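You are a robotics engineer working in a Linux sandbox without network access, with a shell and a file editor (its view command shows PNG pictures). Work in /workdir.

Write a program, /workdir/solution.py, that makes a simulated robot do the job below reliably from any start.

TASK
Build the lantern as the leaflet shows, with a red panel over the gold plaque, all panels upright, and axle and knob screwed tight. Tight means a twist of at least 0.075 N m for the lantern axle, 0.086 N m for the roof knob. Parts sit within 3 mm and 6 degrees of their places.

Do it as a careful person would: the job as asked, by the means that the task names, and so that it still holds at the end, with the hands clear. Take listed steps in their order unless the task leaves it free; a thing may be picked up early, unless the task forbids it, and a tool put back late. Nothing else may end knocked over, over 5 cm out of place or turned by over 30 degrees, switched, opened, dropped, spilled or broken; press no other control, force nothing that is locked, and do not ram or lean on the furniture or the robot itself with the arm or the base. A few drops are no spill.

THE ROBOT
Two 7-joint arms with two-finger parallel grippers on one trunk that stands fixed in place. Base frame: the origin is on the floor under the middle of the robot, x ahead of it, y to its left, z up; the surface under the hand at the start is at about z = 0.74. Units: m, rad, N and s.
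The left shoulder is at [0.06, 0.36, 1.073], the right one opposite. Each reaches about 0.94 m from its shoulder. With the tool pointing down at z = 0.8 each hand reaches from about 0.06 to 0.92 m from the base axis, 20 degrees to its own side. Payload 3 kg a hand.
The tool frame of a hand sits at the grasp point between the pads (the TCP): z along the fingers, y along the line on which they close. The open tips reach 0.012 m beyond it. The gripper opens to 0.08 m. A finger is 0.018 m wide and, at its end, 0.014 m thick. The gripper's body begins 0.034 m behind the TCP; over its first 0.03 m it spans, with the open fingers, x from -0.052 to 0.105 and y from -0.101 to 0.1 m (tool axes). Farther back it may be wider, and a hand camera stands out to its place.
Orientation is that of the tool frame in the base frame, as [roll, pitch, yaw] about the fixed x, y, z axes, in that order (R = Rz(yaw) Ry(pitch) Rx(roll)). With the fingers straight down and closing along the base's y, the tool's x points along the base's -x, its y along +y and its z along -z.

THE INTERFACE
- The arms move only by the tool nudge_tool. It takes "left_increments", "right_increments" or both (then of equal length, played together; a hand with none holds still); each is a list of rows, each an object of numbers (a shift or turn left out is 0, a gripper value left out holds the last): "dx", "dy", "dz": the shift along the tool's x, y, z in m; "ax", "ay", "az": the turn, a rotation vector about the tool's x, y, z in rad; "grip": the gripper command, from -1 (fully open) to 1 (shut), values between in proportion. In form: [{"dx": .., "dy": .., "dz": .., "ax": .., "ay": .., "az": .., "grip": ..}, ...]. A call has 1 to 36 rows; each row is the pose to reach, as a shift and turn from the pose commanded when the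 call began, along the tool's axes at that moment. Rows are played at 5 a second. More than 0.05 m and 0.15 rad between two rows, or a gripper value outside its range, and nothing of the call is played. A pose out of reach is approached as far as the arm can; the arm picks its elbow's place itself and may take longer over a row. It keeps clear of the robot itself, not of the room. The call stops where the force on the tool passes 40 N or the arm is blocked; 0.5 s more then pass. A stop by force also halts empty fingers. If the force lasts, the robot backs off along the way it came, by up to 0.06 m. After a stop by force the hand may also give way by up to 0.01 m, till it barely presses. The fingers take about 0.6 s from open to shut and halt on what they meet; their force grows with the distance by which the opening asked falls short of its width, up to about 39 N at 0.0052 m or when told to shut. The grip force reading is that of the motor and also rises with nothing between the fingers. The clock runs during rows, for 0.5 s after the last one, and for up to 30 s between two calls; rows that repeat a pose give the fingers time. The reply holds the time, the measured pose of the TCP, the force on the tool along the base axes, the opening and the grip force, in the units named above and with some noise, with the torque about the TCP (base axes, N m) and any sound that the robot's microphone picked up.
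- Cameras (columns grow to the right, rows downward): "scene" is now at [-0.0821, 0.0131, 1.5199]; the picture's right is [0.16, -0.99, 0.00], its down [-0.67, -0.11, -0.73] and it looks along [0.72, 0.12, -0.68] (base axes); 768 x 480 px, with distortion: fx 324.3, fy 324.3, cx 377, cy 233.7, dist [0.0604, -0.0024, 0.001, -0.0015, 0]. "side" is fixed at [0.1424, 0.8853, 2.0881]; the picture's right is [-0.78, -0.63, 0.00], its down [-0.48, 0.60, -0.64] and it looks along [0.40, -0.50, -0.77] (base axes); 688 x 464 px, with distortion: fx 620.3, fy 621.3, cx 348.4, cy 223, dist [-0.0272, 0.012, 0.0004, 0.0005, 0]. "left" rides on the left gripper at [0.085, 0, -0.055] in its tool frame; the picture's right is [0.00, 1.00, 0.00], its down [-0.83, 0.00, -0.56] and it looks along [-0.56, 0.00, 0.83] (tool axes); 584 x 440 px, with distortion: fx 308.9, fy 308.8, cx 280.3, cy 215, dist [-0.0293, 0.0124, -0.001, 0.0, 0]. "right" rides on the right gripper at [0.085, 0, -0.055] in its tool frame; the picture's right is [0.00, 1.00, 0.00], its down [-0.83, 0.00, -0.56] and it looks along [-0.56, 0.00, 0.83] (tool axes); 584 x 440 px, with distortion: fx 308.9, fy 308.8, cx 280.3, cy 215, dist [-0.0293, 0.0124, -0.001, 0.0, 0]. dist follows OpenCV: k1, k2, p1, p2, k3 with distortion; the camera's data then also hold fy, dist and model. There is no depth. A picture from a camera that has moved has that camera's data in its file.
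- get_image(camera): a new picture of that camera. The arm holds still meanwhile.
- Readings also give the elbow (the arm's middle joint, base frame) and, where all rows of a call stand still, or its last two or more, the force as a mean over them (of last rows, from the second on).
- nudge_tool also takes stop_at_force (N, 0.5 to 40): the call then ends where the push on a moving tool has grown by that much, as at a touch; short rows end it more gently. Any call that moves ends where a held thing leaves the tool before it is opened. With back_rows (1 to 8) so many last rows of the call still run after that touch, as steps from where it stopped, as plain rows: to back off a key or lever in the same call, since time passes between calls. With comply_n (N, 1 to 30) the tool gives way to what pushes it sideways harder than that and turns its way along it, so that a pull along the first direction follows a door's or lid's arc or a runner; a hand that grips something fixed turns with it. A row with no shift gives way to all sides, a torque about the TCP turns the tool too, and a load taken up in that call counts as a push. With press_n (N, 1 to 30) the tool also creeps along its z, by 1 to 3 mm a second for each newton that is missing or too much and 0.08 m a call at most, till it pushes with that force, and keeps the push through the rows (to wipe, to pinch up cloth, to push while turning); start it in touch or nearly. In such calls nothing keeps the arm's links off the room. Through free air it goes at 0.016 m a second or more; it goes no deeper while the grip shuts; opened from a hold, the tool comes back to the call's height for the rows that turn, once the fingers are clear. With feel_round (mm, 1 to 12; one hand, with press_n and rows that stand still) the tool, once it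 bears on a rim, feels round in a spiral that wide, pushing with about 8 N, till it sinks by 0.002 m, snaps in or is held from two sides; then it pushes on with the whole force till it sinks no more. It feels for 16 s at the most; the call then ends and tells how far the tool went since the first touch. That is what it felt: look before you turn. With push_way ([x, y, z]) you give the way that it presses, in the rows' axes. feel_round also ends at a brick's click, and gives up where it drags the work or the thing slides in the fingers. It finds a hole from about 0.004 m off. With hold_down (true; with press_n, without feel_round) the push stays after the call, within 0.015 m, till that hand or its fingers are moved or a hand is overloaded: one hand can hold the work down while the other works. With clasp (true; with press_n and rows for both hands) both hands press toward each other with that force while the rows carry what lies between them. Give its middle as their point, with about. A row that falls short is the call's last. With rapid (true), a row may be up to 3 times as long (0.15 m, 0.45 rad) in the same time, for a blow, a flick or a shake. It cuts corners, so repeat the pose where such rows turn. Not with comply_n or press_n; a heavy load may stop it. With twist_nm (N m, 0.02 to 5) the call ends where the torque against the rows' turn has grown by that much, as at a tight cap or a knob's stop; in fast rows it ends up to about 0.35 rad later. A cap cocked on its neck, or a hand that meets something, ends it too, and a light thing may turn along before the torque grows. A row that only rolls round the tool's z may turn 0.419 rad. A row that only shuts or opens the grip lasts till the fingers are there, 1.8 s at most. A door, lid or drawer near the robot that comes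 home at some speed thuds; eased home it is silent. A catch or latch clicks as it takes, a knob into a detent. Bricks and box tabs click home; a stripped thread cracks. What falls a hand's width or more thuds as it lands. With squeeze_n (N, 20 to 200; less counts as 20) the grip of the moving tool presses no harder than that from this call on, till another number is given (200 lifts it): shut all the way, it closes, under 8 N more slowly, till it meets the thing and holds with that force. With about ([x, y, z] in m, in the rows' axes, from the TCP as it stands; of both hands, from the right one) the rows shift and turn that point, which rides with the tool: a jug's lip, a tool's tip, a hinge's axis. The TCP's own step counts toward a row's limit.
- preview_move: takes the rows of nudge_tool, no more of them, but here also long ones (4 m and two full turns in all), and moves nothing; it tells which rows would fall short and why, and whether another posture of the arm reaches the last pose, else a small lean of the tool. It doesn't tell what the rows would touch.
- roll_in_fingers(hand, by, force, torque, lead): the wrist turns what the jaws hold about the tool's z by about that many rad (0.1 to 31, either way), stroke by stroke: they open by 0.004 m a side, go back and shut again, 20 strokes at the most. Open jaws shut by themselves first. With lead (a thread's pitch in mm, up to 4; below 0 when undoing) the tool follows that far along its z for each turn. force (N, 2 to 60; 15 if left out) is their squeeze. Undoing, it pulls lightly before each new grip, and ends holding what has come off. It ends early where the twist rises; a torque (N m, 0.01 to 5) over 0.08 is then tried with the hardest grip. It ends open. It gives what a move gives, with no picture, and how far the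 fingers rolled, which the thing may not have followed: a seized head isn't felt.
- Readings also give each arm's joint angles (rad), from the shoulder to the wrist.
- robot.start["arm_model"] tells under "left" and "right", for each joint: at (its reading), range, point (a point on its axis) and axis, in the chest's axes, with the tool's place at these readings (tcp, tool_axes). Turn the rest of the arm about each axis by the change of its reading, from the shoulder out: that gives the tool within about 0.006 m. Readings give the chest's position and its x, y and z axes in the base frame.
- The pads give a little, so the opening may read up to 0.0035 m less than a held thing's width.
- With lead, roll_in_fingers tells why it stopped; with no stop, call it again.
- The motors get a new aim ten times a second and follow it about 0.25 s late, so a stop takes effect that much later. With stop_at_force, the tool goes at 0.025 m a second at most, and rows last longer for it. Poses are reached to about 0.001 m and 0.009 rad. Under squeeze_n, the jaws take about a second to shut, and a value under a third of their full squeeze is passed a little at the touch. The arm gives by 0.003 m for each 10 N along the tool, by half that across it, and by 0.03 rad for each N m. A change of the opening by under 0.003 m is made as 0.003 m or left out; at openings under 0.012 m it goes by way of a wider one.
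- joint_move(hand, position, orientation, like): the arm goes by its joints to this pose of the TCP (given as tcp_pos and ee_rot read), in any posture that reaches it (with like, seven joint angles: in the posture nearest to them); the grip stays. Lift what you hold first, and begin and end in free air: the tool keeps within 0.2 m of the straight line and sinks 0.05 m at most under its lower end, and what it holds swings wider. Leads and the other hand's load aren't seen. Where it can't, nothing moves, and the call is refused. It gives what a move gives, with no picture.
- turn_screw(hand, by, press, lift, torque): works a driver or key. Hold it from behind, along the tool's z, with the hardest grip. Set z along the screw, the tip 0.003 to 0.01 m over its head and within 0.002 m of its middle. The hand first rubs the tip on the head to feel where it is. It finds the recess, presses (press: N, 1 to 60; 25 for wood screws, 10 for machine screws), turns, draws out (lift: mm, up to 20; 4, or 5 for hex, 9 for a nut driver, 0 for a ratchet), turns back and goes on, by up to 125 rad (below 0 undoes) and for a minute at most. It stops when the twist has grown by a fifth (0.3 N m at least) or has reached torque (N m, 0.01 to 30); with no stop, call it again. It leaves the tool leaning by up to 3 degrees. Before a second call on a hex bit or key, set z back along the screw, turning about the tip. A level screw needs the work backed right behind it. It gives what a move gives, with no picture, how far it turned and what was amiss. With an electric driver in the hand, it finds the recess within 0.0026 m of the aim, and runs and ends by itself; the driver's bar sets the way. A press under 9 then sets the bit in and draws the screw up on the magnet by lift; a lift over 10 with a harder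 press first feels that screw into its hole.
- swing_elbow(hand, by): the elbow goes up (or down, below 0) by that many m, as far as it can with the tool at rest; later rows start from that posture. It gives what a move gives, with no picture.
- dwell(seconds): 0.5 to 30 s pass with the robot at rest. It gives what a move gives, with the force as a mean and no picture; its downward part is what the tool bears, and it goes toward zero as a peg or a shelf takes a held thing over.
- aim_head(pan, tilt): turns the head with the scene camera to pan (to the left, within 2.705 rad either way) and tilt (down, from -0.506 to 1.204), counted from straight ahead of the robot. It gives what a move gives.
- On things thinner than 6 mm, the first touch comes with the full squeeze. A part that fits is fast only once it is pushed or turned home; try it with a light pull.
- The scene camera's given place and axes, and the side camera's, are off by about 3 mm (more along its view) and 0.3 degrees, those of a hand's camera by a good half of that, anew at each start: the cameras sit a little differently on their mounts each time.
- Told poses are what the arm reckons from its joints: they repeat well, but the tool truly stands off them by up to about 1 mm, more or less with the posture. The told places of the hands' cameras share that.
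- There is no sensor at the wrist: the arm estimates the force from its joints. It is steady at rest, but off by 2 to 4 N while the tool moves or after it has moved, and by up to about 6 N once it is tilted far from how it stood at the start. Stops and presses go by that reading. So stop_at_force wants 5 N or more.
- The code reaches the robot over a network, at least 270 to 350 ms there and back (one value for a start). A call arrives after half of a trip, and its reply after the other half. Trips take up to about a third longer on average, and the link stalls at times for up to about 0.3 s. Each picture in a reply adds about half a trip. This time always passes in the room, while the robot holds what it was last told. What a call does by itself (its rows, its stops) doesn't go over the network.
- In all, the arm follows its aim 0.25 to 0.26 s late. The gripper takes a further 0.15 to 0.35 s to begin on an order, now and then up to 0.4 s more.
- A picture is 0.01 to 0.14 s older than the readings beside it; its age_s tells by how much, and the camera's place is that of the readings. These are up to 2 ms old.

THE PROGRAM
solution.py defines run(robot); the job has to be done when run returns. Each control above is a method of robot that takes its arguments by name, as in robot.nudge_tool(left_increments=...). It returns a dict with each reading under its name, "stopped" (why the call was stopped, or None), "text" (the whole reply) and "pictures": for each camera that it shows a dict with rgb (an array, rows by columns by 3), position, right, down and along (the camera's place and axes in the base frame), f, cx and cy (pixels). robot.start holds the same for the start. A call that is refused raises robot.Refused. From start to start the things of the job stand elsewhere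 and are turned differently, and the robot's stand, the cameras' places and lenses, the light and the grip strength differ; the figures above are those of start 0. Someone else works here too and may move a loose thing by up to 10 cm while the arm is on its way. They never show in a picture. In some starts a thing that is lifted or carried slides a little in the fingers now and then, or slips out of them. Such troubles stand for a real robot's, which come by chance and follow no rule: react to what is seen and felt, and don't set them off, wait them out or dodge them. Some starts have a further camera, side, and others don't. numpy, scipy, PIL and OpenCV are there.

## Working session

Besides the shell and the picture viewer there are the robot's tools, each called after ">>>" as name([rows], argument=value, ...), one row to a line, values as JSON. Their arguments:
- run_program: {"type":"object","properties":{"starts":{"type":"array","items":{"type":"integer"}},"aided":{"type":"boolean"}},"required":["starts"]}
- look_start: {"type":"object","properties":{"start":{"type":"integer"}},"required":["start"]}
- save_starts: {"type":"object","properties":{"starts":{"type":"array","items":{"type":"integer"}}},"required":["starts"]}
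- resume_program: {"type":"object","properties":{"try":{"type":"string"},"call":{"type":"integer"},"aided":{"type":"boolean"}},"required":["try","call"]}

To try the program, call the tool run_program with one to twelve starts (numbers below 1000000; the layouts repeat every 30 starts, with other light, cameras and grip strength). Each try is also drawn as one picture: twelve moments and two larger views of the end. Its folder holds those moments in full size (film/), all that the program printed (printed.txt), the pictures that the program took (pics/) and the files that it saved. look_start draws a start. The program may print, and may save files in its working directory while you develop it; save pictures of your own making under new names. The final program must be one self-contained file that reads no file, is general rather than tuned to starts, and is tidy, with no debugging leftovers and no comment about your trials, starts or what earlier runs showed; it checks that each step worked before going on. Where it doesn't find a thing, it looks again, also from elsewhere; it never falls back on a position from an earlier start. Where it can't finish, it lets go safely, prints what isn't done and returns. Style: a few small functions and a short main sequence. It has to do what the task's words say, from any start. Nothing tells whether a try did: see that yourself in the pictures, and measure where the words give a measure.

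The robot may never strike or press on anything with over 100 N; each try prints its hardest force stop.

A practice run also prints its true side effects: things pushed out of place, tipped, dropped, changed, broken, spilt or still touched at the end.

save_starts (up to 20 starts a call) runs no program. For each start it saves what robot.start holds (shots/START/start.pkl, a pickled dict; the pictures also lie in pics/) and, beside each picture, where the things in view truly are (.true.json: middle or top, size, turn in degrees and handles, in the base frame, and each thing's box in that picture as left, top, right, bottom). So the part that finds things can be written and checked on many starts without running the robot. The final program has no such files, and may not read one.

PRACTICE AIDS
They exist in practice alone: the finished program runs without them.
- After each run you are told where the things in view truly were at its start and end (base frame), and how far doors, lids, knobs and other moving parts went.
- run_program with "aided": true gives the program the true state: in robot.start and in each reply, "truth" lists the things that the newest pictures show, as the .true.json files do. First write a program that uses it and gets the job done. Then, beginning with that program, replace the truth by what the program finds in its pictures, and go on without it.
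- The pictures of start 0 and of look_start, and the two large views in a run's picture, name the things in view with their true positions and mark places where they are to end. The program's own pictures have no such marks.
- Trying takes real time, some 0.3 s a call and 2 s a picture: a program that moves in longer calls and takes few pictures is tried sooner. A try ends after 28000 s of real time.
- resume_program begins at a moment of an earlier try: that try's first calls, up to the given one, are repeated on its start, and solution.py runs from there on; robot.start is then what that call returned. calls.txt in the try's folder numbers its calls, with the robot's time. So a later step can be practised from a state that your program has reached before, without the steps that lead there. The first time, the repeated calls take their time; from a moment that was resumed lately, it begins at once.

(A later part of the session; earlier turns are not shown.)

```bash
cd /workdir && cat src/f_hand.py src/g_scene.py
```

```text
# ---------------------------------------------------------------- a hand

def finger(opening, side):
    corners = ((0.009, 0, 0.012), (0.009, 0.014, 0.012), (0.011, 0, -0.036), (0.011, 0.028, -0.036))
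    return np.array([(s * x, side * (opening / 2 + y), z) for s in (1, -1) for x, y, z in corners])


BALL = unit(lattice(*[np.linspace(-1, 1, 6)] * 3))
BALL = BALL[BALL[:, 2] < 0.3]
GRIPPER = np.vstack([lattice((-0.02, 0, 0.02), np.linspace(-0.1, 0.1, 14), [-0.036]),
                     lattice((-0.03, 0.03), np.linspace(-0.1, 0.1, 14), (-0.055, -0.08, -0.11)),
                     lattice((-0.052, -0.04), (-0.016, 0, 0.016), (-0.046, -0.066, -0.086)),
                     [(x, y, z) for y in (-0.0125, 0, 0.0125) for x, z in
                      ((0.09, -0.052), (0.107, -0.072), (0.073, -0.063), (0.058, -0.075), (0.043, -0.085))]])


class Hand:
    def __init__(self, robot, name):
        self.robot, self.name, self.side = robot, name, 1 if name == "left" else -1
        self.shoulder = np.array([0.06, 0.36 * self.side, 1.073])
        self.aside = Pose((0.42, 0.5 * self.side, 1.12), down(0))
        self.held = self.hold = self.grip = None  # the part in the fingers, its pose in the tool frame, the grip on it
        self.read(robot.start)
        self.easy_posture = self.angles
        view = View(robot.start["pictures"][name])
        self.mount = self.pose.inverse() @ view.camera
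        pads, _ = best_fit([view], pads_shape, self.pose, [0.003] * 3 + [0] * 3, self.pose)
        self.camera_error = (self.pose.p - pads.p) @ view.camera.R

    def read(self, reply):
        self.pose = Pose(reply[self.name + "_tcp_pos"], Rotation.from_euler("xyz", reply[self.name + "_ee_rot"]).as_matrix())
        self.opening = reply[self.name + "_opening"]
        self.angles = list(reply[self.name + "_joint angles"])
        return reply

    def look(self):
        picture = self.robot.get_image(camera=self.name)["pictures"][self.name]
        self.pose = View(picture).camera @ self.mount.inverse()
        return View(picture, self.camera_error)

    @property
    def bodies(self):
        """The fingers, the gripper's body and the camera, in the tool frame."""
        return [finger(self.opening, 1), finger(self.opening, -1),
                box(0.025, 0.1, -0.036, -0.15), box(0.052, 0.04, -0.046, -0.2), box(0.054, 0.014, -0.05, -0.09) + 0.054 * X]

    def hiding(self):
        """The bodies that ride in front of the hand's camera."""
        return [self.pose @ body for body in self.bodies[:2] + ([self.hold @ b for b in self.held.bodies] if self.held else [])]

    def twist(self, tool, near=None):
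        """How far the wrist is turned at this pose of the tool."""
        near = -self.side * PI / 4 if near is None else near
        return near + wrap(bearing(tool.R[:, 1]) - PI / 2 - bearing(tool.p - self.shoulder) - near)

    def joints(self, tool):
        """The places of the last two joints."""
        last = tool @ (0, 0, -0.207)
        outward = np.cross(np.cross(tool.R[:, 2], last - self.shoulder), tool.R[:, 2])
        return last, last - 0.088 * unit(outward)

    def stretch(self, tool):
        return norm(self.joints(tool)[1] - self.shoulder)

    def body(self, tool, opening):
        """Points on the underside of the gripper and the wrist."""
        fingers = np.vstack([finger(opening, side) for side in (1, -1)])
        fingers = np.vstack([fingers, (fingers + np.roll(fingers, 2, 0))[2::4] / 2, (fingers[1::4] + fingers[3::4]) / 2])
        last, before = self.joints(tool)
        balls = (tool @ (0, 0, -0.14), 0.05), (last, 0.062), (before, 0.068), (before + 0.09 * unit(self.shoulder + 0.3 * Z - before), 0.068)
        return np.vstack([tool @ fingers, tool @ GRIPPER] + [middle + radius * BALL for middle, radius in balls])

    def nudge(self, rows, **options):
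        reply = self.read(self.robot.nudge_tool(**{self.name + "_increments": rows}, **options))
        stopped = reply["stopped"] or ""
        if stopped and not ("press_n" in options or "stop_at_force" in options and "changed by" in stopped):
            raise Trouble(f"the {self.name} hand {stopped}")
        if self.held and self.opening < self.grip.width / 2:
            raise Trouble(f"the {self.held.name} has slipped out of the fingers")
        return stopped

    def move(self, *poses, opening=None, pace=0.045, **options):
        """Goes through these poses of the tool; tells why it stopped short, if it did."""
        poses, grip = list(poses), {} if opening is None else {"grip": float(1 - min(opening, 0.08) / 0.04)}
        for _ in range(6):
            rows, last = [], self.pose
            while poses and len(rows) < 35:
                count = int(max(norm(poses[0].p - last.p) / pace, norm(rotvec(last.R.T @ poses[0].R)) / 0.135)) + 1
                last = between(last, poses[0], 1 / count)
                step = self.pose.inverse() @ last
                rows.append(dict(zip(("dx", "dy", "dz", "ax", "ay", "az"), np.r_[step.p, rotvec(step.R)].tolist()), **grip))
                if count == 1:
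                    poses.pop(0)
                if norm(rotvec(step.R)) > 2.9:
                    break
            stopped = self.nudge(rows, **options)
            if stopped or not poses:
                return stopped
        raise Trouble(f"the {self.name} hand doesn't get on")

    def way_to(self, goal, count, detour=0.0):
        """Poses from here to goal, with the wrist turning within its range; detour bends the way to one side."""
        swing = (self.twist(goal) + bearing(goal.p - self.shoulder)
                 - self.twist(self.pose, self.side * self.angles[6]) - bearing(self.pose.p - self.shoulder))
        unswung, aside = Pose(goal.p, turn(-swing * Z) @ goal.R), detour * np.cross(Z, goal.p - self.pose.p)
        steps = [(part, between(self.pose, unswung, part)) for part in np.linspace(0, 1, count)]
        return [Pose(step.p + np.sin(PI * part) * aside, turn(part * swing * Z) @ step.R) for part, step in steps]

    def follow(self, way, goal, **options):
        """Rises to the way, follows it and goes down to goal."""
        way = [self.within_reach(pose) for pose in way]
        clear = [self.pose.shifted(0.025 * Z)] if way[0].p[2] > self.pose.p[2] + 0.03 else []
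        self.move(*clear, *way, goal, **options)
        if norm(self.pose.p - goal.p) > 0.015:
            raise Trouble(f"the {self.name} hand doesn't reach {goal.p.round(2)}")

    def travel(self, goal, height, opening=None):
        self.follow([Pose(at(pose.p, max(height, pose.p[2])), pose.R) for pose in self.way_to(goal, 3)], goal, opening=opening)

    def ease(self):
        """Brings the arm back to an easy posture, if it has got out of it; the tool is to be in free air."""
        if max(abs(self.angles[2]), abs(self.angles[4])) > 0.8:
            turned = Rotation.from_matrix(self.pose.R).as_euler("xyz").tolist()
            self.read(self.robot.joint_move(hand=self.name, position=self.pose.p.tolist(), orientation=turned, like=self.easy_posture))

    def within_reach(self, tool):
        while self.stretch(tool) > 0.714:
            tool = tool.shifted(0.002 * unit(at(self.shoulder - tool.p, 0)))
        return tool

    def settle(self, tool, slack, point=(0, 0, 0)):
        """Brings a point of the tool frame to just where this pose puts it."""
        for _ in range(3):
            if norm((self.pose @ point - tool @ point) * (1, 1, 0.3)) > slack or norm(rotvec(self.pose.R.T @ tool.R)) > 0.015:
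                self.move(tool)

    def open(self, opening):
        self.held = None
        self.nudge([{"grip": float(1 - min(opening, 0.08) / 0.04)}])

    def shut(self, force=200):
        self.nudge([{"grip": 1.0}], squeeze_n=force)

    def carrying(self, pose):
        """The pose of the tool that has the held part at this pose."""
        return pose @ self.hold.inverse()


# ---------------------------------------------------------------- the things on the table

def cylinder(radius, low, high, sides=12):
    return np.vstack([ring(radius, low, sides), ring(radius, high, sides)])


def across(width, heights, yaws=CIRCLE, out=0.0):
    """Grips across a part, best deep and at the first height; the camera is toward its foot or, in low grips, its top."""
    return [Grip(at(-(out + back) * heading(yaw), z), down(yaw + PI * up, PI * (up - 0.5)), width, 400 * back + 20 * (heights[0] - z) + 2 * up)
            for z in heights for up in {False, z < 0.03} for yaw in yaws for back in (0, 0.003, 0.006, 0.0095)]


class Thing:
    """shape gives its edges and bodies its bulk; a part is gripped across width, at grip over its foot."""

    def __init__(self, name, colour, shape, bodies, width=0, grip=0, yaws=ROUND, leans=(0,), **more):
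        self.name, self.colour, self.shape, self.bodies, self.width = name, colour, shape, bodies, width
        self.grips = [Grip((0, 0, grip + 0.003 * bool(lean)), down(yaw, lean), width) for lean in leans for yaw in yaws]
        self.points = np.vstack([np.linspace(body[:, None], body[::2], 7).reshape(-1, 3) for body in bodies])
        self.height = self.points[:, 2].max()
        self.middle = self.height / 2 * Z
        self.pose = self.slot = self.seat = None  # in the room, in its rack, and on the base once it is there
        self.play = 0.003, 0.003, 0.05  # how far it may lean and turn where it stands
        self.squeeze, self.threaded, self.fallen = 200, False, False
        self.lying_grips = []
        self.rolls = [0]  # the turns about its axis that show other edges in the same outline
        self.top_mark = None  # tells how well pictures bear out which end is its top
        vars(self).update(more)


def all_things():
    knob_grips = [Grip((-0.004, 0, 0.013), down(yaw, level + lean), 0.025)
                  for yaw, level in ((PI, PI / 2), (0, -PI / 2)) for lean in (0, -0.4, 0.4, 0.7)]
    things = [
        Thing("base", "wood", base_shape, [cylinder(0.112, 0, 0.022, 6)]),
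        Thing("block", "tan", block_shape, [box(0.056, 0.134, 0, 0.02)]),
        Thing("comb", "tan", comb_shape, [box(0.1, 0.069, 0, 0.024)]),
        Thing("leaflet", "white", None, [box(0.03, 0.21, 0, z) + z / 2 * X for z in (0.06, 0.14, 0.22, 0.32)]),
        Thing("roof", "red", roof_shape, [cylinder(0.112, 0, 0.02, 6), cylinder(0.08, 0, 0.035, 6), cylinder(0.015, 0, 0.055)],
              0.029, 0.049, leans=(0, 0.35, 0.55, 0.72)),
        Thing("drum", "teal", drum_shape, [cylinder(0.029, 0, 0.073)], 0.055, 0.06, leans=(0, 0.4), squeeze=20,
              lying_grips=across(0.055, [0.02]), top_mark=vanes_mark),
        Thing("lamp", "white", lamp_shape, [cylinder(0.027, 0, 0.022)], 0.054, 0.0145, leans=(0, 0.4), squeeze=20),
        Thing("knob", "gold", knob_shape, [KNOB_BODY], 0.025, 0.016, threaded=True, lying_grips=knob_grips),
        Thing("axle", "steel", axle_shape, [cylinder(0.007, 0, 0.041), cylinder(0.004, 0, 0.1875)], 0.0075, 0.168,
              slot=("block", AXLE_SLOT), threaded=True, lying_grips=across(0.0135, (0.031, 0.02)))]
    post_grips = across(0.0235, (0.07, 0.05, 0.028, 0.015))
    things += [Thing(f"post {k + 1}", "wood", post_shape, [cylinder(0.012, 0, 0.139)], 0.0235, 0.127, SIXTHS + PI / 6,
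                     slot=("block", slot), lying_grips=post_grips, rolls=SIXTHS / 3) for k, slot in enumerate(POST_SLOTS)]
    panel_grips = across(0.075, (0.06, 0.04, 0.02), (PI / 2, -PI / 2)) + across(0.005, (0.06, 0.04, 0.02), (0, PI), 0.026)
    for name, colour, slots, contrast in (("red", "red", RED_SLOTS, -REDDER), ("yellow", "gold", YELLOW_SLOTS, -GOLDEN)):
        things += [Thing(f"{name} panel {k + 1}", colour, partial(panel_shape, contrast=contrast), [box(0.0375, 0.0025, 0, 0.123)],
                         0.005, 0.113, (0, PI), slot=("comb", slot), play=(0.035, 0.003, 0.05), lying_grips=panel_grips,
                         top_mark=partial(plain_mark, colour)) for k, slot in enumerate(slots)]
    return {thing.name: thing for thing in things}


def cells(points):
    """Rows and columns of the grid under these points."""
    index = np.clip(((points[:, :2] - GRID[0, 0, :2]) / CELL).round().astype(int), 0, np.array(GRID.shape[:2]) - 1)
    return index[:, 0], index[:, 1]


def relief(things):
    """How high these things stand over each cell of the grid."""
    heights = np.zeros(GRID.shape[:2], np.float32)
    for points in sorted((thing.pose @ body for thing in things for body in thing.bodies), key=lambda p: p[:, 2].max()):
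        cv2.fillConvexPoly(heights, cv2.convexHull(np.c_[cells(points)[::-1]].astype(np.int32)), points[:, 2].max())
    return heights


def distance_to(mask):
    return CELL * cv2.distanceTransform((~mask).astype(np.uint8), cv2.DIST_L2, 5)


class Room:
    """Tells how awkward poses of a hand are among some things."""

    def __init__(self, things):
        self.heights = relief(things)
        self.grown = [(n * CELL, cv2.dilate(self.heights, cv2.getStructuringElement(cv2.MORPH_ELLIPSE, (2 * n + 1,) * 2))) for n in (1, 2, 3, 5, 8)]

    def cost(self, hand, tool, opening):
        stretch, twist = hand.stretch(tool), abs(hand.twist(tool) + hand.side * PI / 4)
        if not 0.3 < stretch < 0.7165 or twist + 0.7 * norm(tool.R[:2, 2]) > 2.7:
            return np.inf
        points = hand.body(tool, opening)
        under = cells(points)
        close = np.array([(points[:, 2] < heights[under] + margin).sum() for margin, heights in self.grown])
        if (points[:, 2] < np.maximum(self.grown[0][1][under], TABLE - 0.001)).any():
            return np.inf
        return (np.sqrt(close) @ (0, 1, 0.5, 0.2, 0.06) + 60 * max(stretch - 0.68, 0) + 3 * max(twist - 2.2, 0)
                + 0.25 * abs(hand.twist(tool)) + 1.5 * norm(tool.R[:2, 2]) + 4 * max(-hand.side * tool.p[1], 0))

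    def raised(self, hand, way):
        """The way, raised so that the hand and what it holds pass over everything."""
        load = hand.hold @ hand.held.points
        points = [np.vstack([hand.body(tool, hand.opening), tool @ load]) for tool in way]
        need = np.array([tool.p[2] + (np.maximum(self.grown[3][1][cells(p)], TABLE) + 0.03 - p[:, 2]).max() for tool, p in zip(way, points)])
        steps = np.arange(len(way))
        heights = (np.maximum(need, [tool.p[2] for tool in way]) - 0.016 * (abs(steps[:, None] - steps) - 1).clip(0)).max(1)
        return [Pose(at(tool.p, z), tool.R) for tool, z in zip(way, heights)]


class Scene:
    """The robot's hands and what it knows of the table."""

    def __init__(self, robot):
        self.robot, self.things = robot, all_things()
        self.hands = [Hand(robot, name) for name in ("left", "right")]
        self.base = self.things["base"]
        self.table_edge = self.bare = None  # for each cell: how far inside the table's edge it is, whether it shows bare
        self.plaque_known = False
        self.busy = None  # the part that was last reached for

    def others(self, *things):
        return [thing for thing in self.things.values() if thing.pose and thing not in things and not self.holder(thing)]

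    def holder(self, part):
        return next((hand for hand in self.hands if hand.held is part), None)

    def parts(self, kind):
        return [thing for thing in self.things.values() if kind in thing.name]

    def riders(self, rack):
        return [part for part in self.things.values() if part.slot and part.slot[0] == rack.name]

    def nearest_hand(self, part):
        return min(self.hands, key=lambda hand: norm(hand.pose.p - part.pose.p))

    def put(self, thing, pose):
        """Notes where a thing stands, and with it the parts that it bears."""
        thing.pose = pose
        for part in self.riders(thing):
            part.pose = pose @ Pose(part.slot[1])
        for part in self.things.values() if thing is self.base else ():
            part.pose = pose @ part.seat if part.seat else part.pose

    def travel(self, hand, goal, opening=None):
        """Sends the other hand aside and takes this one to goal, above all that stands on the table."""
        for other in self.hands:
            if other is not hand and not other.held and norm(other.pose.p - other.aside.p) > 0.05:
                other.travel(other.aside, 1.02)
                other.ease()
        self.cross(hand, goal, opening)

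    def cross(self, hand, goal, opening=None):
        if hand.held:
            return self.carry(hand, goal)
        near = distance_to_way(hand.pose.p, goal.p) < 0.17
        hand.travel(goal, max(relief(self.others(self.things["leaflet"]))[near].max(), TABLE + 0.1) + 0.045, opening)

    def carry(self, hand, goal):
        """Carries the held part to goal at an easy pace, over the table and no higher than things need."""
        def risk(way):
            places = np.array([pose.p for pose in way])
            return places[:, 2].mean() + 0.1 * norm(np.diff(places, axis=0)).sum() + 3 * (0.08 - self.table_edge[cells(places)]).clip(0).mean()
        room, count = Room(self.others()), 4 + int(norm(goal.p - hand.pose.p) / 0.016)
        way = min((room.raised(hand, hand.way_to(goal, count, detour)) for detour in (0, -0.15, 0.15, -0.3, 0.3)), key=risk)
        hand.follow(2 * way[:1] + way + way[-1:], goal, pace=0.022)  # repeated poses keep the corners square

    def plan(self, part, places, grips):
        """The best hand, grip and place for taking a part to one of these places, if there are any."""
        room, best = Room(self.others(part)), (np.inf,)
        for hand in self.hands:
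            picks = [(room.cost(hand, part.pose @ grip, grip.opening) + grip.cost, grip) for grip in grips]
            for cost, grip in sorted(picks, key=lambda pick: pick[0]):
                for place in places or [part.pose] if cost < best[0] else ():
                    swing = abs(hand.twist(place @ grip) - hand.twist(part.pose @ grip))
                    total = cost + room.cost(hand, place @ grip, grip.opening) + 0.15 * swing
                    best = min(best, (total, hand, grip, place), key=lambda option: option[0])
        if best[0] == np.inf:
            raise OutOfReach(f"no hand gets at the {part.name}")
        return best[1:]


def distance_to_way(first, last):
    """For each cell, how far it is from the straight way between two points."""
    way, offset = (last - first)[:2], GRID[..., :2] - first[:2]
    return norm(offset - np.clip(offset @ way / (way @ way + 1e-9), 0, 1)[..., None] * way)
```

```bash
cd /workdir && cat src/h_look.py src/e_search.py
```

```text
# ---------------------------------------------------------------- looking

LYING = turn(PI / 2 * Y)
LOOKOUTS = ((0.66, 0.28), (0.66, -0.2)), ((0.6, 0.5), (0.64, -0.05)), ((0.64, 0.05), (0.6, -0.5))


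def fit_standing(views, thing, pose, reach):
    """Fits a thing that rests on something, within about reach of this pose."""
    return best_fit(views, thing.shape, pose, (reach, reach, 0.0008, *thing.play), standing(pose.p, pose.yaw))


def fit_knob(views, knob, middle):
    """The knob, standing or lying any way round this point."""
    poses = [standing(at(middle, TABLE))] + [Pose(at(middle - 0.014 * heading(a), TABLE + 0.0122), turn(a * Z) @ LYING) for a in ROUND]
    tries = [fit(views, knob.shape, pose, (0.004, 0.004, 0, 0, 0, 0.15), Pose(at(middle, TABLE))) for pose in poses]
    return max(tries, key=lambda result: result[1])


def find(scene, chart, thing, allowed):
    """Searches the chart for a thing and notes its place."""
    probes, yaws, least = LOOKS[thing.name]
    riders, weight = [part for part in scene.riders(thing) if part.colour in COLOURS], 1 - sum(probe[2] for probe in probes)
    for part in riders:
        points = lattice(0.8 * part.points[:, 0].max() * np.array([-1, 0, 1]), [0], (0.062, 0.118))
        probes = probes + [(part.colour, part.slot[1] + points, weight / len(riders))]
    if thing.pose and len(yaws) > 1 and thing.shape:
        yaws = thing.pose.yaw + np.arange(-6, 6) * PI / 36
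    pose, score = chart.search(probes, yaws, allowed)
    close = [view for view in chart.views if view.camera.p[2] < 1.35]
    if thing.name == "knob":
        pose, share = fit_knob(close, thing, pose.p)
    elif thing.shape:
        pose, share = fit_standing(close, thing, pose, 0.005)
        if thing.pose and (again := fit_standing(close, thing, thing.pose, 0.003))[1] > max(share - 0.1, 0.3):
            pose, share = again
        pose = standing(at(pose.p, TABLE), pose.yaw)
    found = score > least or thing.shape and share > 0.3 and score > 0.6 * least
    if found:
        scene.put(thing, pose)
    return found


def find_plaque(scene, chart):
    """Turns the base's frame so that the plaque lies between its sockets 0 and 1."""
    spots = lattice((0.098, 0.0995), np.linspace(-0.018, 0.018, 7), [0.0195])
    gold = [chart.share("gold", (scene.base.pose @ standing((0, 0, 0), a + PI / 6) @ spots)[None]).mean() for a in SIXTHS]
    if max(gold) > 0.25 + sorted(gold)[-2]:
        scene.put(scene.base, scene.base.pose @ standing((0, 0, 0), SIXTHS[np.argmax(gold)]))
        scene.plaque_known = True


def find_table(scene, chart):
    shows, say = chart.look_up("table", GRID + TABLE * Z)
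    scene.bare = (shows * (say > 0)).max(0) > 0.5
    inner = distance_to(chart.share("table", GRID + TABLE * Z) < 0.5) > 0.014
    _, patches, sizes, _ = cv2.connectedComponentsWithStats(inner.astype(np.uint8))
    largest = (patches == 1 + sizes[1:, cv2.CC_STAT_AREA].argmax()).astype(np.uint8)
    top = cv2.fillConvexPoly(largest, cv2.convexHull(cv2.findNonZero(largest)), 1)
    scene.table_edge = distance_to(top == 0) + 0.01 * top


def survey(scene, all_round=False):
    """Finds all that stands on the table; for what it misses it looks again from elsewhere. Gives the hands' views."""
    views = []
    for spots in LOOKOUTS:
        for hand, spot in sorted(zip(scene.hands, spots), key=lambda move: abs(move[0].pose.p[1]) - abs(move[1][1])):
            scene.cross(hand, hand.within_reach(Pose((*spot, 1.12), down(0, 0.35))), None if hand.held else 0.08)
        views += [hand.look().without(*hand.hiding()) for hand in scene.hands]
        if all_round and spots != LOOKOUTS[-1]:
            continue
        chart = Map(views + [View(scene.robot.get_image(camera="scene")["pictures"]["scene"])])
        find_table(scene, chart)
        missing, found = [], []
        for thing in map(scene.things.get, LOOKS):
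            if thing.seat or thing.fallen or scene.holder(thing):
                continue
            needed = thing.width or thing is scene.base or scene.riders(thing)
            if not find(scene, chart, thing, (scene.table_edge > 0) & (relief(found) == 0)) and needed:
                missing.append(thing.name)
            elif thing.pose:
                found.append(thing)
        if "base" not in missing and not any(part.seat for part in scene.parts("post")):
            find_plaque(scene, chart)
        if not missing and scene.plaque_known:
            return views
    raise Trouble("can't find the " + " or the ".join(missing or ["plaque"]))


def clear_view(scene, hand, thing):
    """A new view, less the hand and the tall things that stand before this one."""
    view = hand.look()

    def distance(other):
        return norm((other.pose.p - view.camera.p)[:2])
    before = [other for other in scene.others(thing) if other.width and other.height > 0.05 and distance(other) < distance(thing) - 0.01]
    before += [other for other in scene.hands if other.held is thing]
    return view.without(*hand.hiding(), *[other.pose @ body for other in before for body in other.bodies])


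def see(scene, hand, part, reach):
    pose, share = fit_standing([clear_view(scene, hand, part)], part, part.pose, reach)
    if share < 0.3:
        raise Trouble(f"the {part.name} isn't seen where it was")
    part.pose = pose


def see_held(hand, view):
    """Finds how the held part sits in the fingers now."""
    part, pose = hand.held, hand.pose @ hand.hold
    near = best_fit([view], part.shape, pose, (0.001, 0.0004, 0.0015, 0.004, 0.01, 0.02), hand.pose)
    far = best_fit([view], part.shape, pose, (0.002, 0.0004, 0.007, 0.004, 0.012, 0.02), hand.pose)
    pose, share = far if far[1] > near[1] + 0.08 else near
    if share < 0.25:
        raise Trouble(f"the {part.name} isn't seen in the fingers")
    hand.hold = hand.pose.inverse() @ pose


def see_lantern(scene, hand, view, marks, point):
    """Finds the base by these marks; its pose is noted so that this point of it comes out right."""
    base = scene.base
    pose, share = best_fit([view.without(*hand.hiding())], marks, base.pose, (0.003, 0.003, 0.0005, 0.002, 0.002, 0.025))
    if share < 0.25:
        raise Trouble("the lantern isn't seen where it was")
    scene.put(base, standing(at(pose @ point - turn(pose.yaw * Z) @ point, TABLE), pose.yaw))


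def look_over(scene, thing, stands, count=1):
    """Views of a thing from above and from different sides; stands are the camera's distances and leans, the best first."""
    room, views = Room(scene.others()), []
    options = [(room.cost(hand, tool, 0.08) + 2 * rank, hand, yaw, tool)
               for rank, (distance, lean) in enumerate(stands) for hand in scene.hands for yaw in ROUND
               for tool in [Pose(thing.pose @ thing.middle, down(yaw, lean)) @ Pose(-(hand.mount @ (distance * Z)))]]
    options = sorted((option for option in options if option[0] < np.inf), key=lambda option: option[0])
    if not options:
        raise OutOfReach(f"no hand gets over the {thing.name}")
    while options and len(views) < count:
        _, hand, yaw, tool = min(options, key=lambda option: option[0] + 2 * bool(views and option[1] is not hand))
        scene.travel(hand, tool, 0.08)
        views.append(hand.look().without(*hand.hiding()))
        options = [option for option in options if abs(wrap(option[2] - yaw)) > 1.4]
    return views


def clues_to(scene, view, part):
    """For each pixel: 1 where the part's colour shows unexplained, -1 where the part isn't, 0 where it may be hidden."""
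    def beside(things):
        return cv2.erode(view.without(*[thing.pose @ body for thing in things for body in thing.bodies]).free, np.ones((7, 7)))
    others = scene.others(part)
    alike = [thing for thing in others if thing.width or thing.height > 0.05 or part.colour in (thing.colour, "steel")]
    on_table = 1 - view.without(GRID[scene.table_edge > 0] + TABLE * Z).free
    return np.where(blotches(view, part.colour), beside(alike) * on_table, -beside([thing for thing in others if thing.height > 0.05]))


def at_rest(part, pose):
    """The pose, set square on the table if it is nearly so."""
    up = unit(pose.R[2] * (abs(pose.R[2]) > 0.2))
    square = Pose(pose @ part.middle, turn(np.cross(pose.R @ up, Z)) @ pose.R) @ Pose(-part.middle)
    height = (square @ part.points)[:, 2].min() - TABLE
    return square.shifted(-height * Z) if height < 0.004 else pose


def rests(part, middle):
    """The ways in which a stubby part, whose outline tells little, may stand or lie at this point."""
    turns = [np.eye(3)] + [turn(a * Z) @ LYING for a in CIRCLE[:36:2]] if part.height < 0.1 else []
    return [at_rest(part, Pose(at(middle, TABLE), R) @ Pose(-part.middle)) for R in turns]


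def fit_any_way(views, part, poses, flips=(0, PI)):
    """Fits a part near one of these poses, with either end up and any way round; gives its pose and the share."""
    chart, spread = Map(views), (0.003, 0.003, 0.003, 0.04, 0.04, 0.04)

    def merit(result):
        return result[1] + 0.05 * result[0].R[2, 2] + (0.5 * part.top_mark(chart, result[0]) if part.top_mark else 0)
    ways = [pose @ Pose(part.middle, turn(flip * Y) @ turn(roll * Z)) @ Pose(-part.middle)
            for pose in poses for flip in flips for roll in part.rolls]
    spread = spread[:5] + (0.15 if len(part.rolls) > 1 else 0.04,)
    pose, share = max((best_fit(views, part.shape, way, spread, way @ Pose(part.middle)) for way in ways), key=merit)
    for _ in range(2):
        pose, share = best_fit(views, part.shape, pose, spread, pose @ Pose(part.middle))
    return pose, share


def locate(scene, part, far_views):
    """Finds a part however it has fallen: roughly in the far views or where it was last, then closely from above."""
    guesses, part.fallen = [part.pose], True
    if far_views:
        clues = [clues_to(scene, view, part) for view in far_views]
        votes = sum(sample(clue.clip(0), view.project(GRID + (TABLE + 0.02) * Z)) for view, clue in zip(far_views, clues))
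        votes = cv2.blur(votes, (3, 3)) * (scene.table_edge > 0)
        guesses.insert(0, hunt(far_views, clues, part, GRID[votes >= 0.4 * votes.max()]))
    for part.pose in guesses:
        views = look_over(scene, part, ((0.22, 0.2), (0.3, 0.2), (0.25, -0.25), (0.35, -0.25)), 3)
        outline_at = hunt(views, [clues_to(scene, view, part) for view in views], part, (part.pose @ part.middle)[None])
        pose, share = fit_any_way(views, part, [outline_at, part.pose] + rests(part, outline_at @ part.middle))
        if share > 0.35:
            part.pose, part.slot, part.play = at_rest(part, pose), None, (0.01, 0.01, 0.05)
            return
    raise Trouble(f"the {part.name} can't be found")


def height_over_seat(scene, views, part, doubt=0.0):
    """How far above its seat a part is seen, or None; away from the seat it has to match better by doubt."""
    seat, reach = scene.base.pose @ part.seat, 0.001 * len(views)
    shape = panel_top_shape if "panel" in part.name else part.shape
    tries = [best_fit(views, shape, seat.shifted(z * Z), (reach, reach, 0.003, 0.004, 0.004, 0.02)) for z in (0, 0.008, 0.016, 0.025, 0.034)]
    pose, share = max(tries, key=lambda result: result[1] - doubt * (result[0].p[2] > seat.p[2] + 0.004))
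    part.pose = pose if share > 0.25 else seat
    return pose.p[2] - seat.p[2] if share > 0.25 else None


def views_round(scene, hand, part):
    """Two views of a part on the lantern from above, a quarter turn apart."""
    top = at(part.pose.p, max(part.pose.p[2] + part.height + 0.025, TABLE + AXLE_TOP + 0.025))
    yaws = bearing(top - hand.shoulder) - hand.side * PI / 4 + np.array([-PI / 4, PI / 4])
    views = []
    for yaw in yaws if hand.twist(hand.pose) < -hand.side * PI / 4 else yaws[::-1]:
        scene.travel(hand, hand.within_reach(Pose(top, down(yaw))), 0.05)
        views.append(clear_view(scene, hand, part))
    return views


# ---------------------------------------------------------------- finding things by their colours

# red less green, blue less green and green, all counted from the table's colour, and how much each varies
COLOURS = dict(table=((0, 0, -0.15), (0.055, 0.055, 0.22)), white=((0.16, -0.13, 0.25), (0.06, 0.06, 0.25)),
               wood=((0.55, -0.21, -1.35), (0.19, 0.11, 0.55)), red=((1.15, -0.2, -1.1), (0.27, 0.12, 0.6)),
               tan=((0.36, -0.47, -0.45), (0.09, 0.09, 0.45)), gold=((0.36, -0.92, -0.4), (0.14, 0.22, 0.55)),
               teal=((-0.4, -0.2, -0.6), (0.16, 0.12, 0.5)))
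CELL = 0.004
GRID = np.stack(np.meshgrid(np.arange(0.3, 1.25, CELL), np.arange(-0.85, 0.85, CELL), [0], indexing="ij"), -1)[:, :, 0]


def classify(view):
    """For each of the colours, the pixels that have it."""
    pixels = view.project(GRID[60:165:2, 60:-60:2] + TABLE * Z)
    seen = sample(view.colour, pixels)[sample(view.free, pixels) > 0.99]
    blue = seen @ BLUER
    red, green, blue = cv2.split(view.colour - np.median(seen[blue > np.percentile(blue, 90) - 0.12], 0).astype(np.float32))
    tone = np.dstack([red - green, blue - green, green])
    gaps = np.array([norm((tone - middle) / spread) for middle, spread in COLOURS.values()])
    return {name: ((gap <= gaps.min(0)) & (gap < 3.5)) * view.free for name, gap in zip(COLOURS, gaps)}


class Map:
    """What colours several views give to the points over the table."""

    def __init__(self, views):
        self.views, self.classes, self.layers = views, [classify(view) for view in views], {}

    def look_up(self, colour, points):
        """For each view, whether the points show the colour, and its say in that."""
        pixels = [view.project(points) for view in self.views]
        say = [sample(view.free, p) / (0.05 + norm(points - view.camera.p) ** 2) for view, p in zip(self.views, pixels)]
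        return np.array([sample(classes[colour], p) for classes, p in zip(self.classes, pixels)]), np.array(say)

    def share(self, colour, points):
        shows, say = self.look_up(colour, points)
        return (shows * say).sum(0) / (say.sum(0) + 0.05)

    def layer(self, colour, z):
        if (colour, z) not in self.layers:
            self.layers[colour, z] = np.pad(self.share(colour, GRID + z * Z), 80).astype(np.float32)
        return self.layers[colour, z]

    def search(self, probes, yaws, allowed=1):
        """The pose on the table at which the probes (colour, points, weight) agree best, and how well."""
        best, (rows, columns) = (-1, None), GRID.shape[:2]
        for yaw in yaws:
            score = np.zeros((rows, columns), np.float32)
            for colour, points, weight in probes:
                cells = ((standing((0, 0, 0), yaw) @ points)[:, :2] / CELL).round().astype(int) + 80
                for (i, j), z in zip(cells, points[:, 2]):
                    score += self.layer(colour, TABLE + z)[i:i + rows, j:j + columns] * np.float32(weight / len(points))
            score = cv2.GaussianBlur(score, (0, 0), 0.8) * allowed
            if score.max() > best[0]:
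                best = score.max(), standing(GRID.reshape(-1, 3)[score.argmax()] + TABLE * Z, yaw)
        return best[1], best[0]


def lattice(xs, ys, zs):
    return np.array([(x, y, z) for x in xs for y in ys for z in zs], float)


def rim(x, y, z):
    return np.array([(a * x, b * y, z) for a in np.linspace(-1, 1, 5) for b in np.linspace(-1, 1, 5) if max(abs(a), abs(b)) == 1])


def hexagon(radius, z):
    return np.vstack([ring(radius, z, 6), ring(radius * 0.866, z, 6, PI / 6)])


POST_SLOTS = lattice((-0.033, 0.033), (-0.0425, 0.0325, 0.1075), [0.008])
AXLE_SLOT = np.array([-0.0225, -0.1075, 0.02])
RED_SLOTS, YELLOW_SLOTS = (lattice([x], (-0.052, 0, 0.052), [0.008]) for x in (-0.055, 0.055))
CIRCLE, SIXTH = np.arange(72) * PI / 36, np.arange(12) * PI / 36
LOOKS = dict(  # probes, the yaws to try, the least agreement; the parts in a rack add their probes
    base=([("wood", np.vstack([hexagon(0.1, 0.02), hexagon(0.06, 0.02)]), 0.6), ("table", hexagon(0.13, 0.02), 0.4)], SIXTH, 0.7),
    roof=([("red", np.vstack([ring(0.088, 0.02, 6, PI / 6), ring(0.098, 0.02, 6, 0.12), ring(0.05, 0.02, 6, PI / 6)]), 0.6),
           ("table", hexagon(0.128, 0.02), 0.4)], SIXTH, 0.6),
    block=([("tan", rim(0.048, 0.125, 0.02), 0.4), ("table", rim(0.068, 0.146, 0.02), 0.3)], CIRCLE, 0.5),
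    comb=([("tan", rim(0.094, 0.062, 0.02), 0.2), ("table", rim(0.115, 0.085, 0.02), 0.3)], CIRCLE, 0.4),
    drum=([("teal", ring(0.022, 0.035, 8), 0.4), ("gold", ring(0.017, 0.07, 12), 0.3), ("teal", ring(0.02, 0.07, 12), 0.3)], [0], 0.35),
    leaflet=([("white", np.vstack([lattice([z / 2], np.linspace(-0.2, 0.2, 9), [z]) for z in (0.02, 0.125)]), 0.4),
              ("table", lattice([-0.02], np.linspace(-0.2, 0.2, 9), [0]), 0.3),
              ("table", lattice((0.02, 0.05), (-0.25, 0.25), [0]), 0.3)], np.arange(-8, 9) * PI / 36, 0.5),
    lamp=([("white", ring(0.019, 0.02, 12), 0.6), ("table", ring(0.042, 0.02, 12), 0.4)], [0], 0.68),
    knob=([("gold", ring(0.005, 0.02, 6), 0.6), ("table", ring(0.028, 0.02, 12), 0.4)], [0], 0.6))


def plain_mark(colour, chart, pose):
    """A panel is plain at its top and has a wavy band at its foot."""
    return chart.share(colour, (pose @ lattice(np.linspace(-0.024, 0.024, 9), [0], [0.111]))[None]).mean()


def vanes_mark(chart, pose):
    """The drum has vanes at its top and is plain at its foot."""
    shows, say = chart.look_up("teal", (pose @ ring(0.017, 0.07))[None])
    facing = [(pose.inverse() @ view.camera.p)[2] > 0.09 for view in chart.views]
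    return 2 * ((0.55 - shows) * say)[facing].sum() / (say.sum() + 0.05)


def blotches(view, colour):
    """The pixels of a colour with the print that it encloses; steel, which mirrors the table, shows as thin lines."""
    if colour == "steel":
        grey = (45 * view.colour.mean(2)).astype(np.uint8)
        return (cv2.absdiff(grey, cv2.medianBlur(grey, 2 * int(4 / (view.camera.p[2] - TABLE)) + 1)) > 3) * view.free
    shows = classify(view)[colour].astype(np.uint8)
    return cv2.drawContours(shows, cv2.findContours(shows, cv2.RETR_EXTERNAL, cv2.CHAIN_APPROX_SIMPLE)[0], -1, 1, -1)


def covered(clues, pixels):
    """The sum of the clues within the outline of these pixels."""
    corners = cv2.convexHull(pixels.round().astype(np.int32))
    low, high = corners.min((0, 1)).clip(0), corners.max((0, 1)).clip(0) + 1
    patch = clues[low[1]:high[1], low[0]:high[0]]
    return patch[cv2.fillConvexPoly(np.zeros(patch.shape, np.uint8), corners - low, 1) > 0].sum() if patch.size else 0


def hunt(views, clues, part, places):
    """The pose near one of these places at which a part's outline covers the most clues, by random trial."""
    dice, points = np.random.default_rng(0), np.vstack(part.bodies) - part.middle

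    def score(p, turns):
        bodies = p[:, None] + points @ turns.transpose(0, 2, 1)
        shows = [[covered(clue, pixels) for pixels in view.project(bodies)] for view, clue in zip(views, clues)]
        float_height = bodies[..., 2].min(1) - TABLE
        return [view.camera.p[2] - TABLE for view in views] @ np.array(shows) - 1e3 * np.maximum(float_height, -100 * float_height)
    turns = turn(dice.uniform(0, 2 * PI, (2000, 1)) * Z) @ turn(PI / 2 * np.array([X, Y, X, 0 * Z] * 500))
    p = places[dice.integers(len(places), size=2000)] + dice.normal(0, 0.015, (2000, 3))
    p[:, 2] = TABLE - (points @ turns.transpose(0, 2, 1))[..., 2].min(1) + dice.exponential(0.01, 2000)
    scores = score(p, turns)
    for size, count in zip(np.geomspace(1, 0.05, 30), np.geomspace(60, 4, 30).astype(int)):
        parents = np.argsort(-scores)[:count].repeat(400 // count)
        jumps = dice.normal(0, size, (len(parents), 6)) * dice.uniform(0.1, 1, (len(parents), 1))
        jumps[::400 // count] = 0
        p, turns = p[parents] + 0.012 * jumps[:, :3], turn(0.3 * jumps[:, 3:]) @ turns[parents]
        scores = score(p, turns)
        best = scores.reshape(count, -1).argmax(1) + 400 // count * np.arange(count)
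        p, turns, scores = p[best], turns[best], scores[best]
    return Pose(p[scores.argmax()], turns[scores.argmax()]) @ Pose(-part.middle)
```

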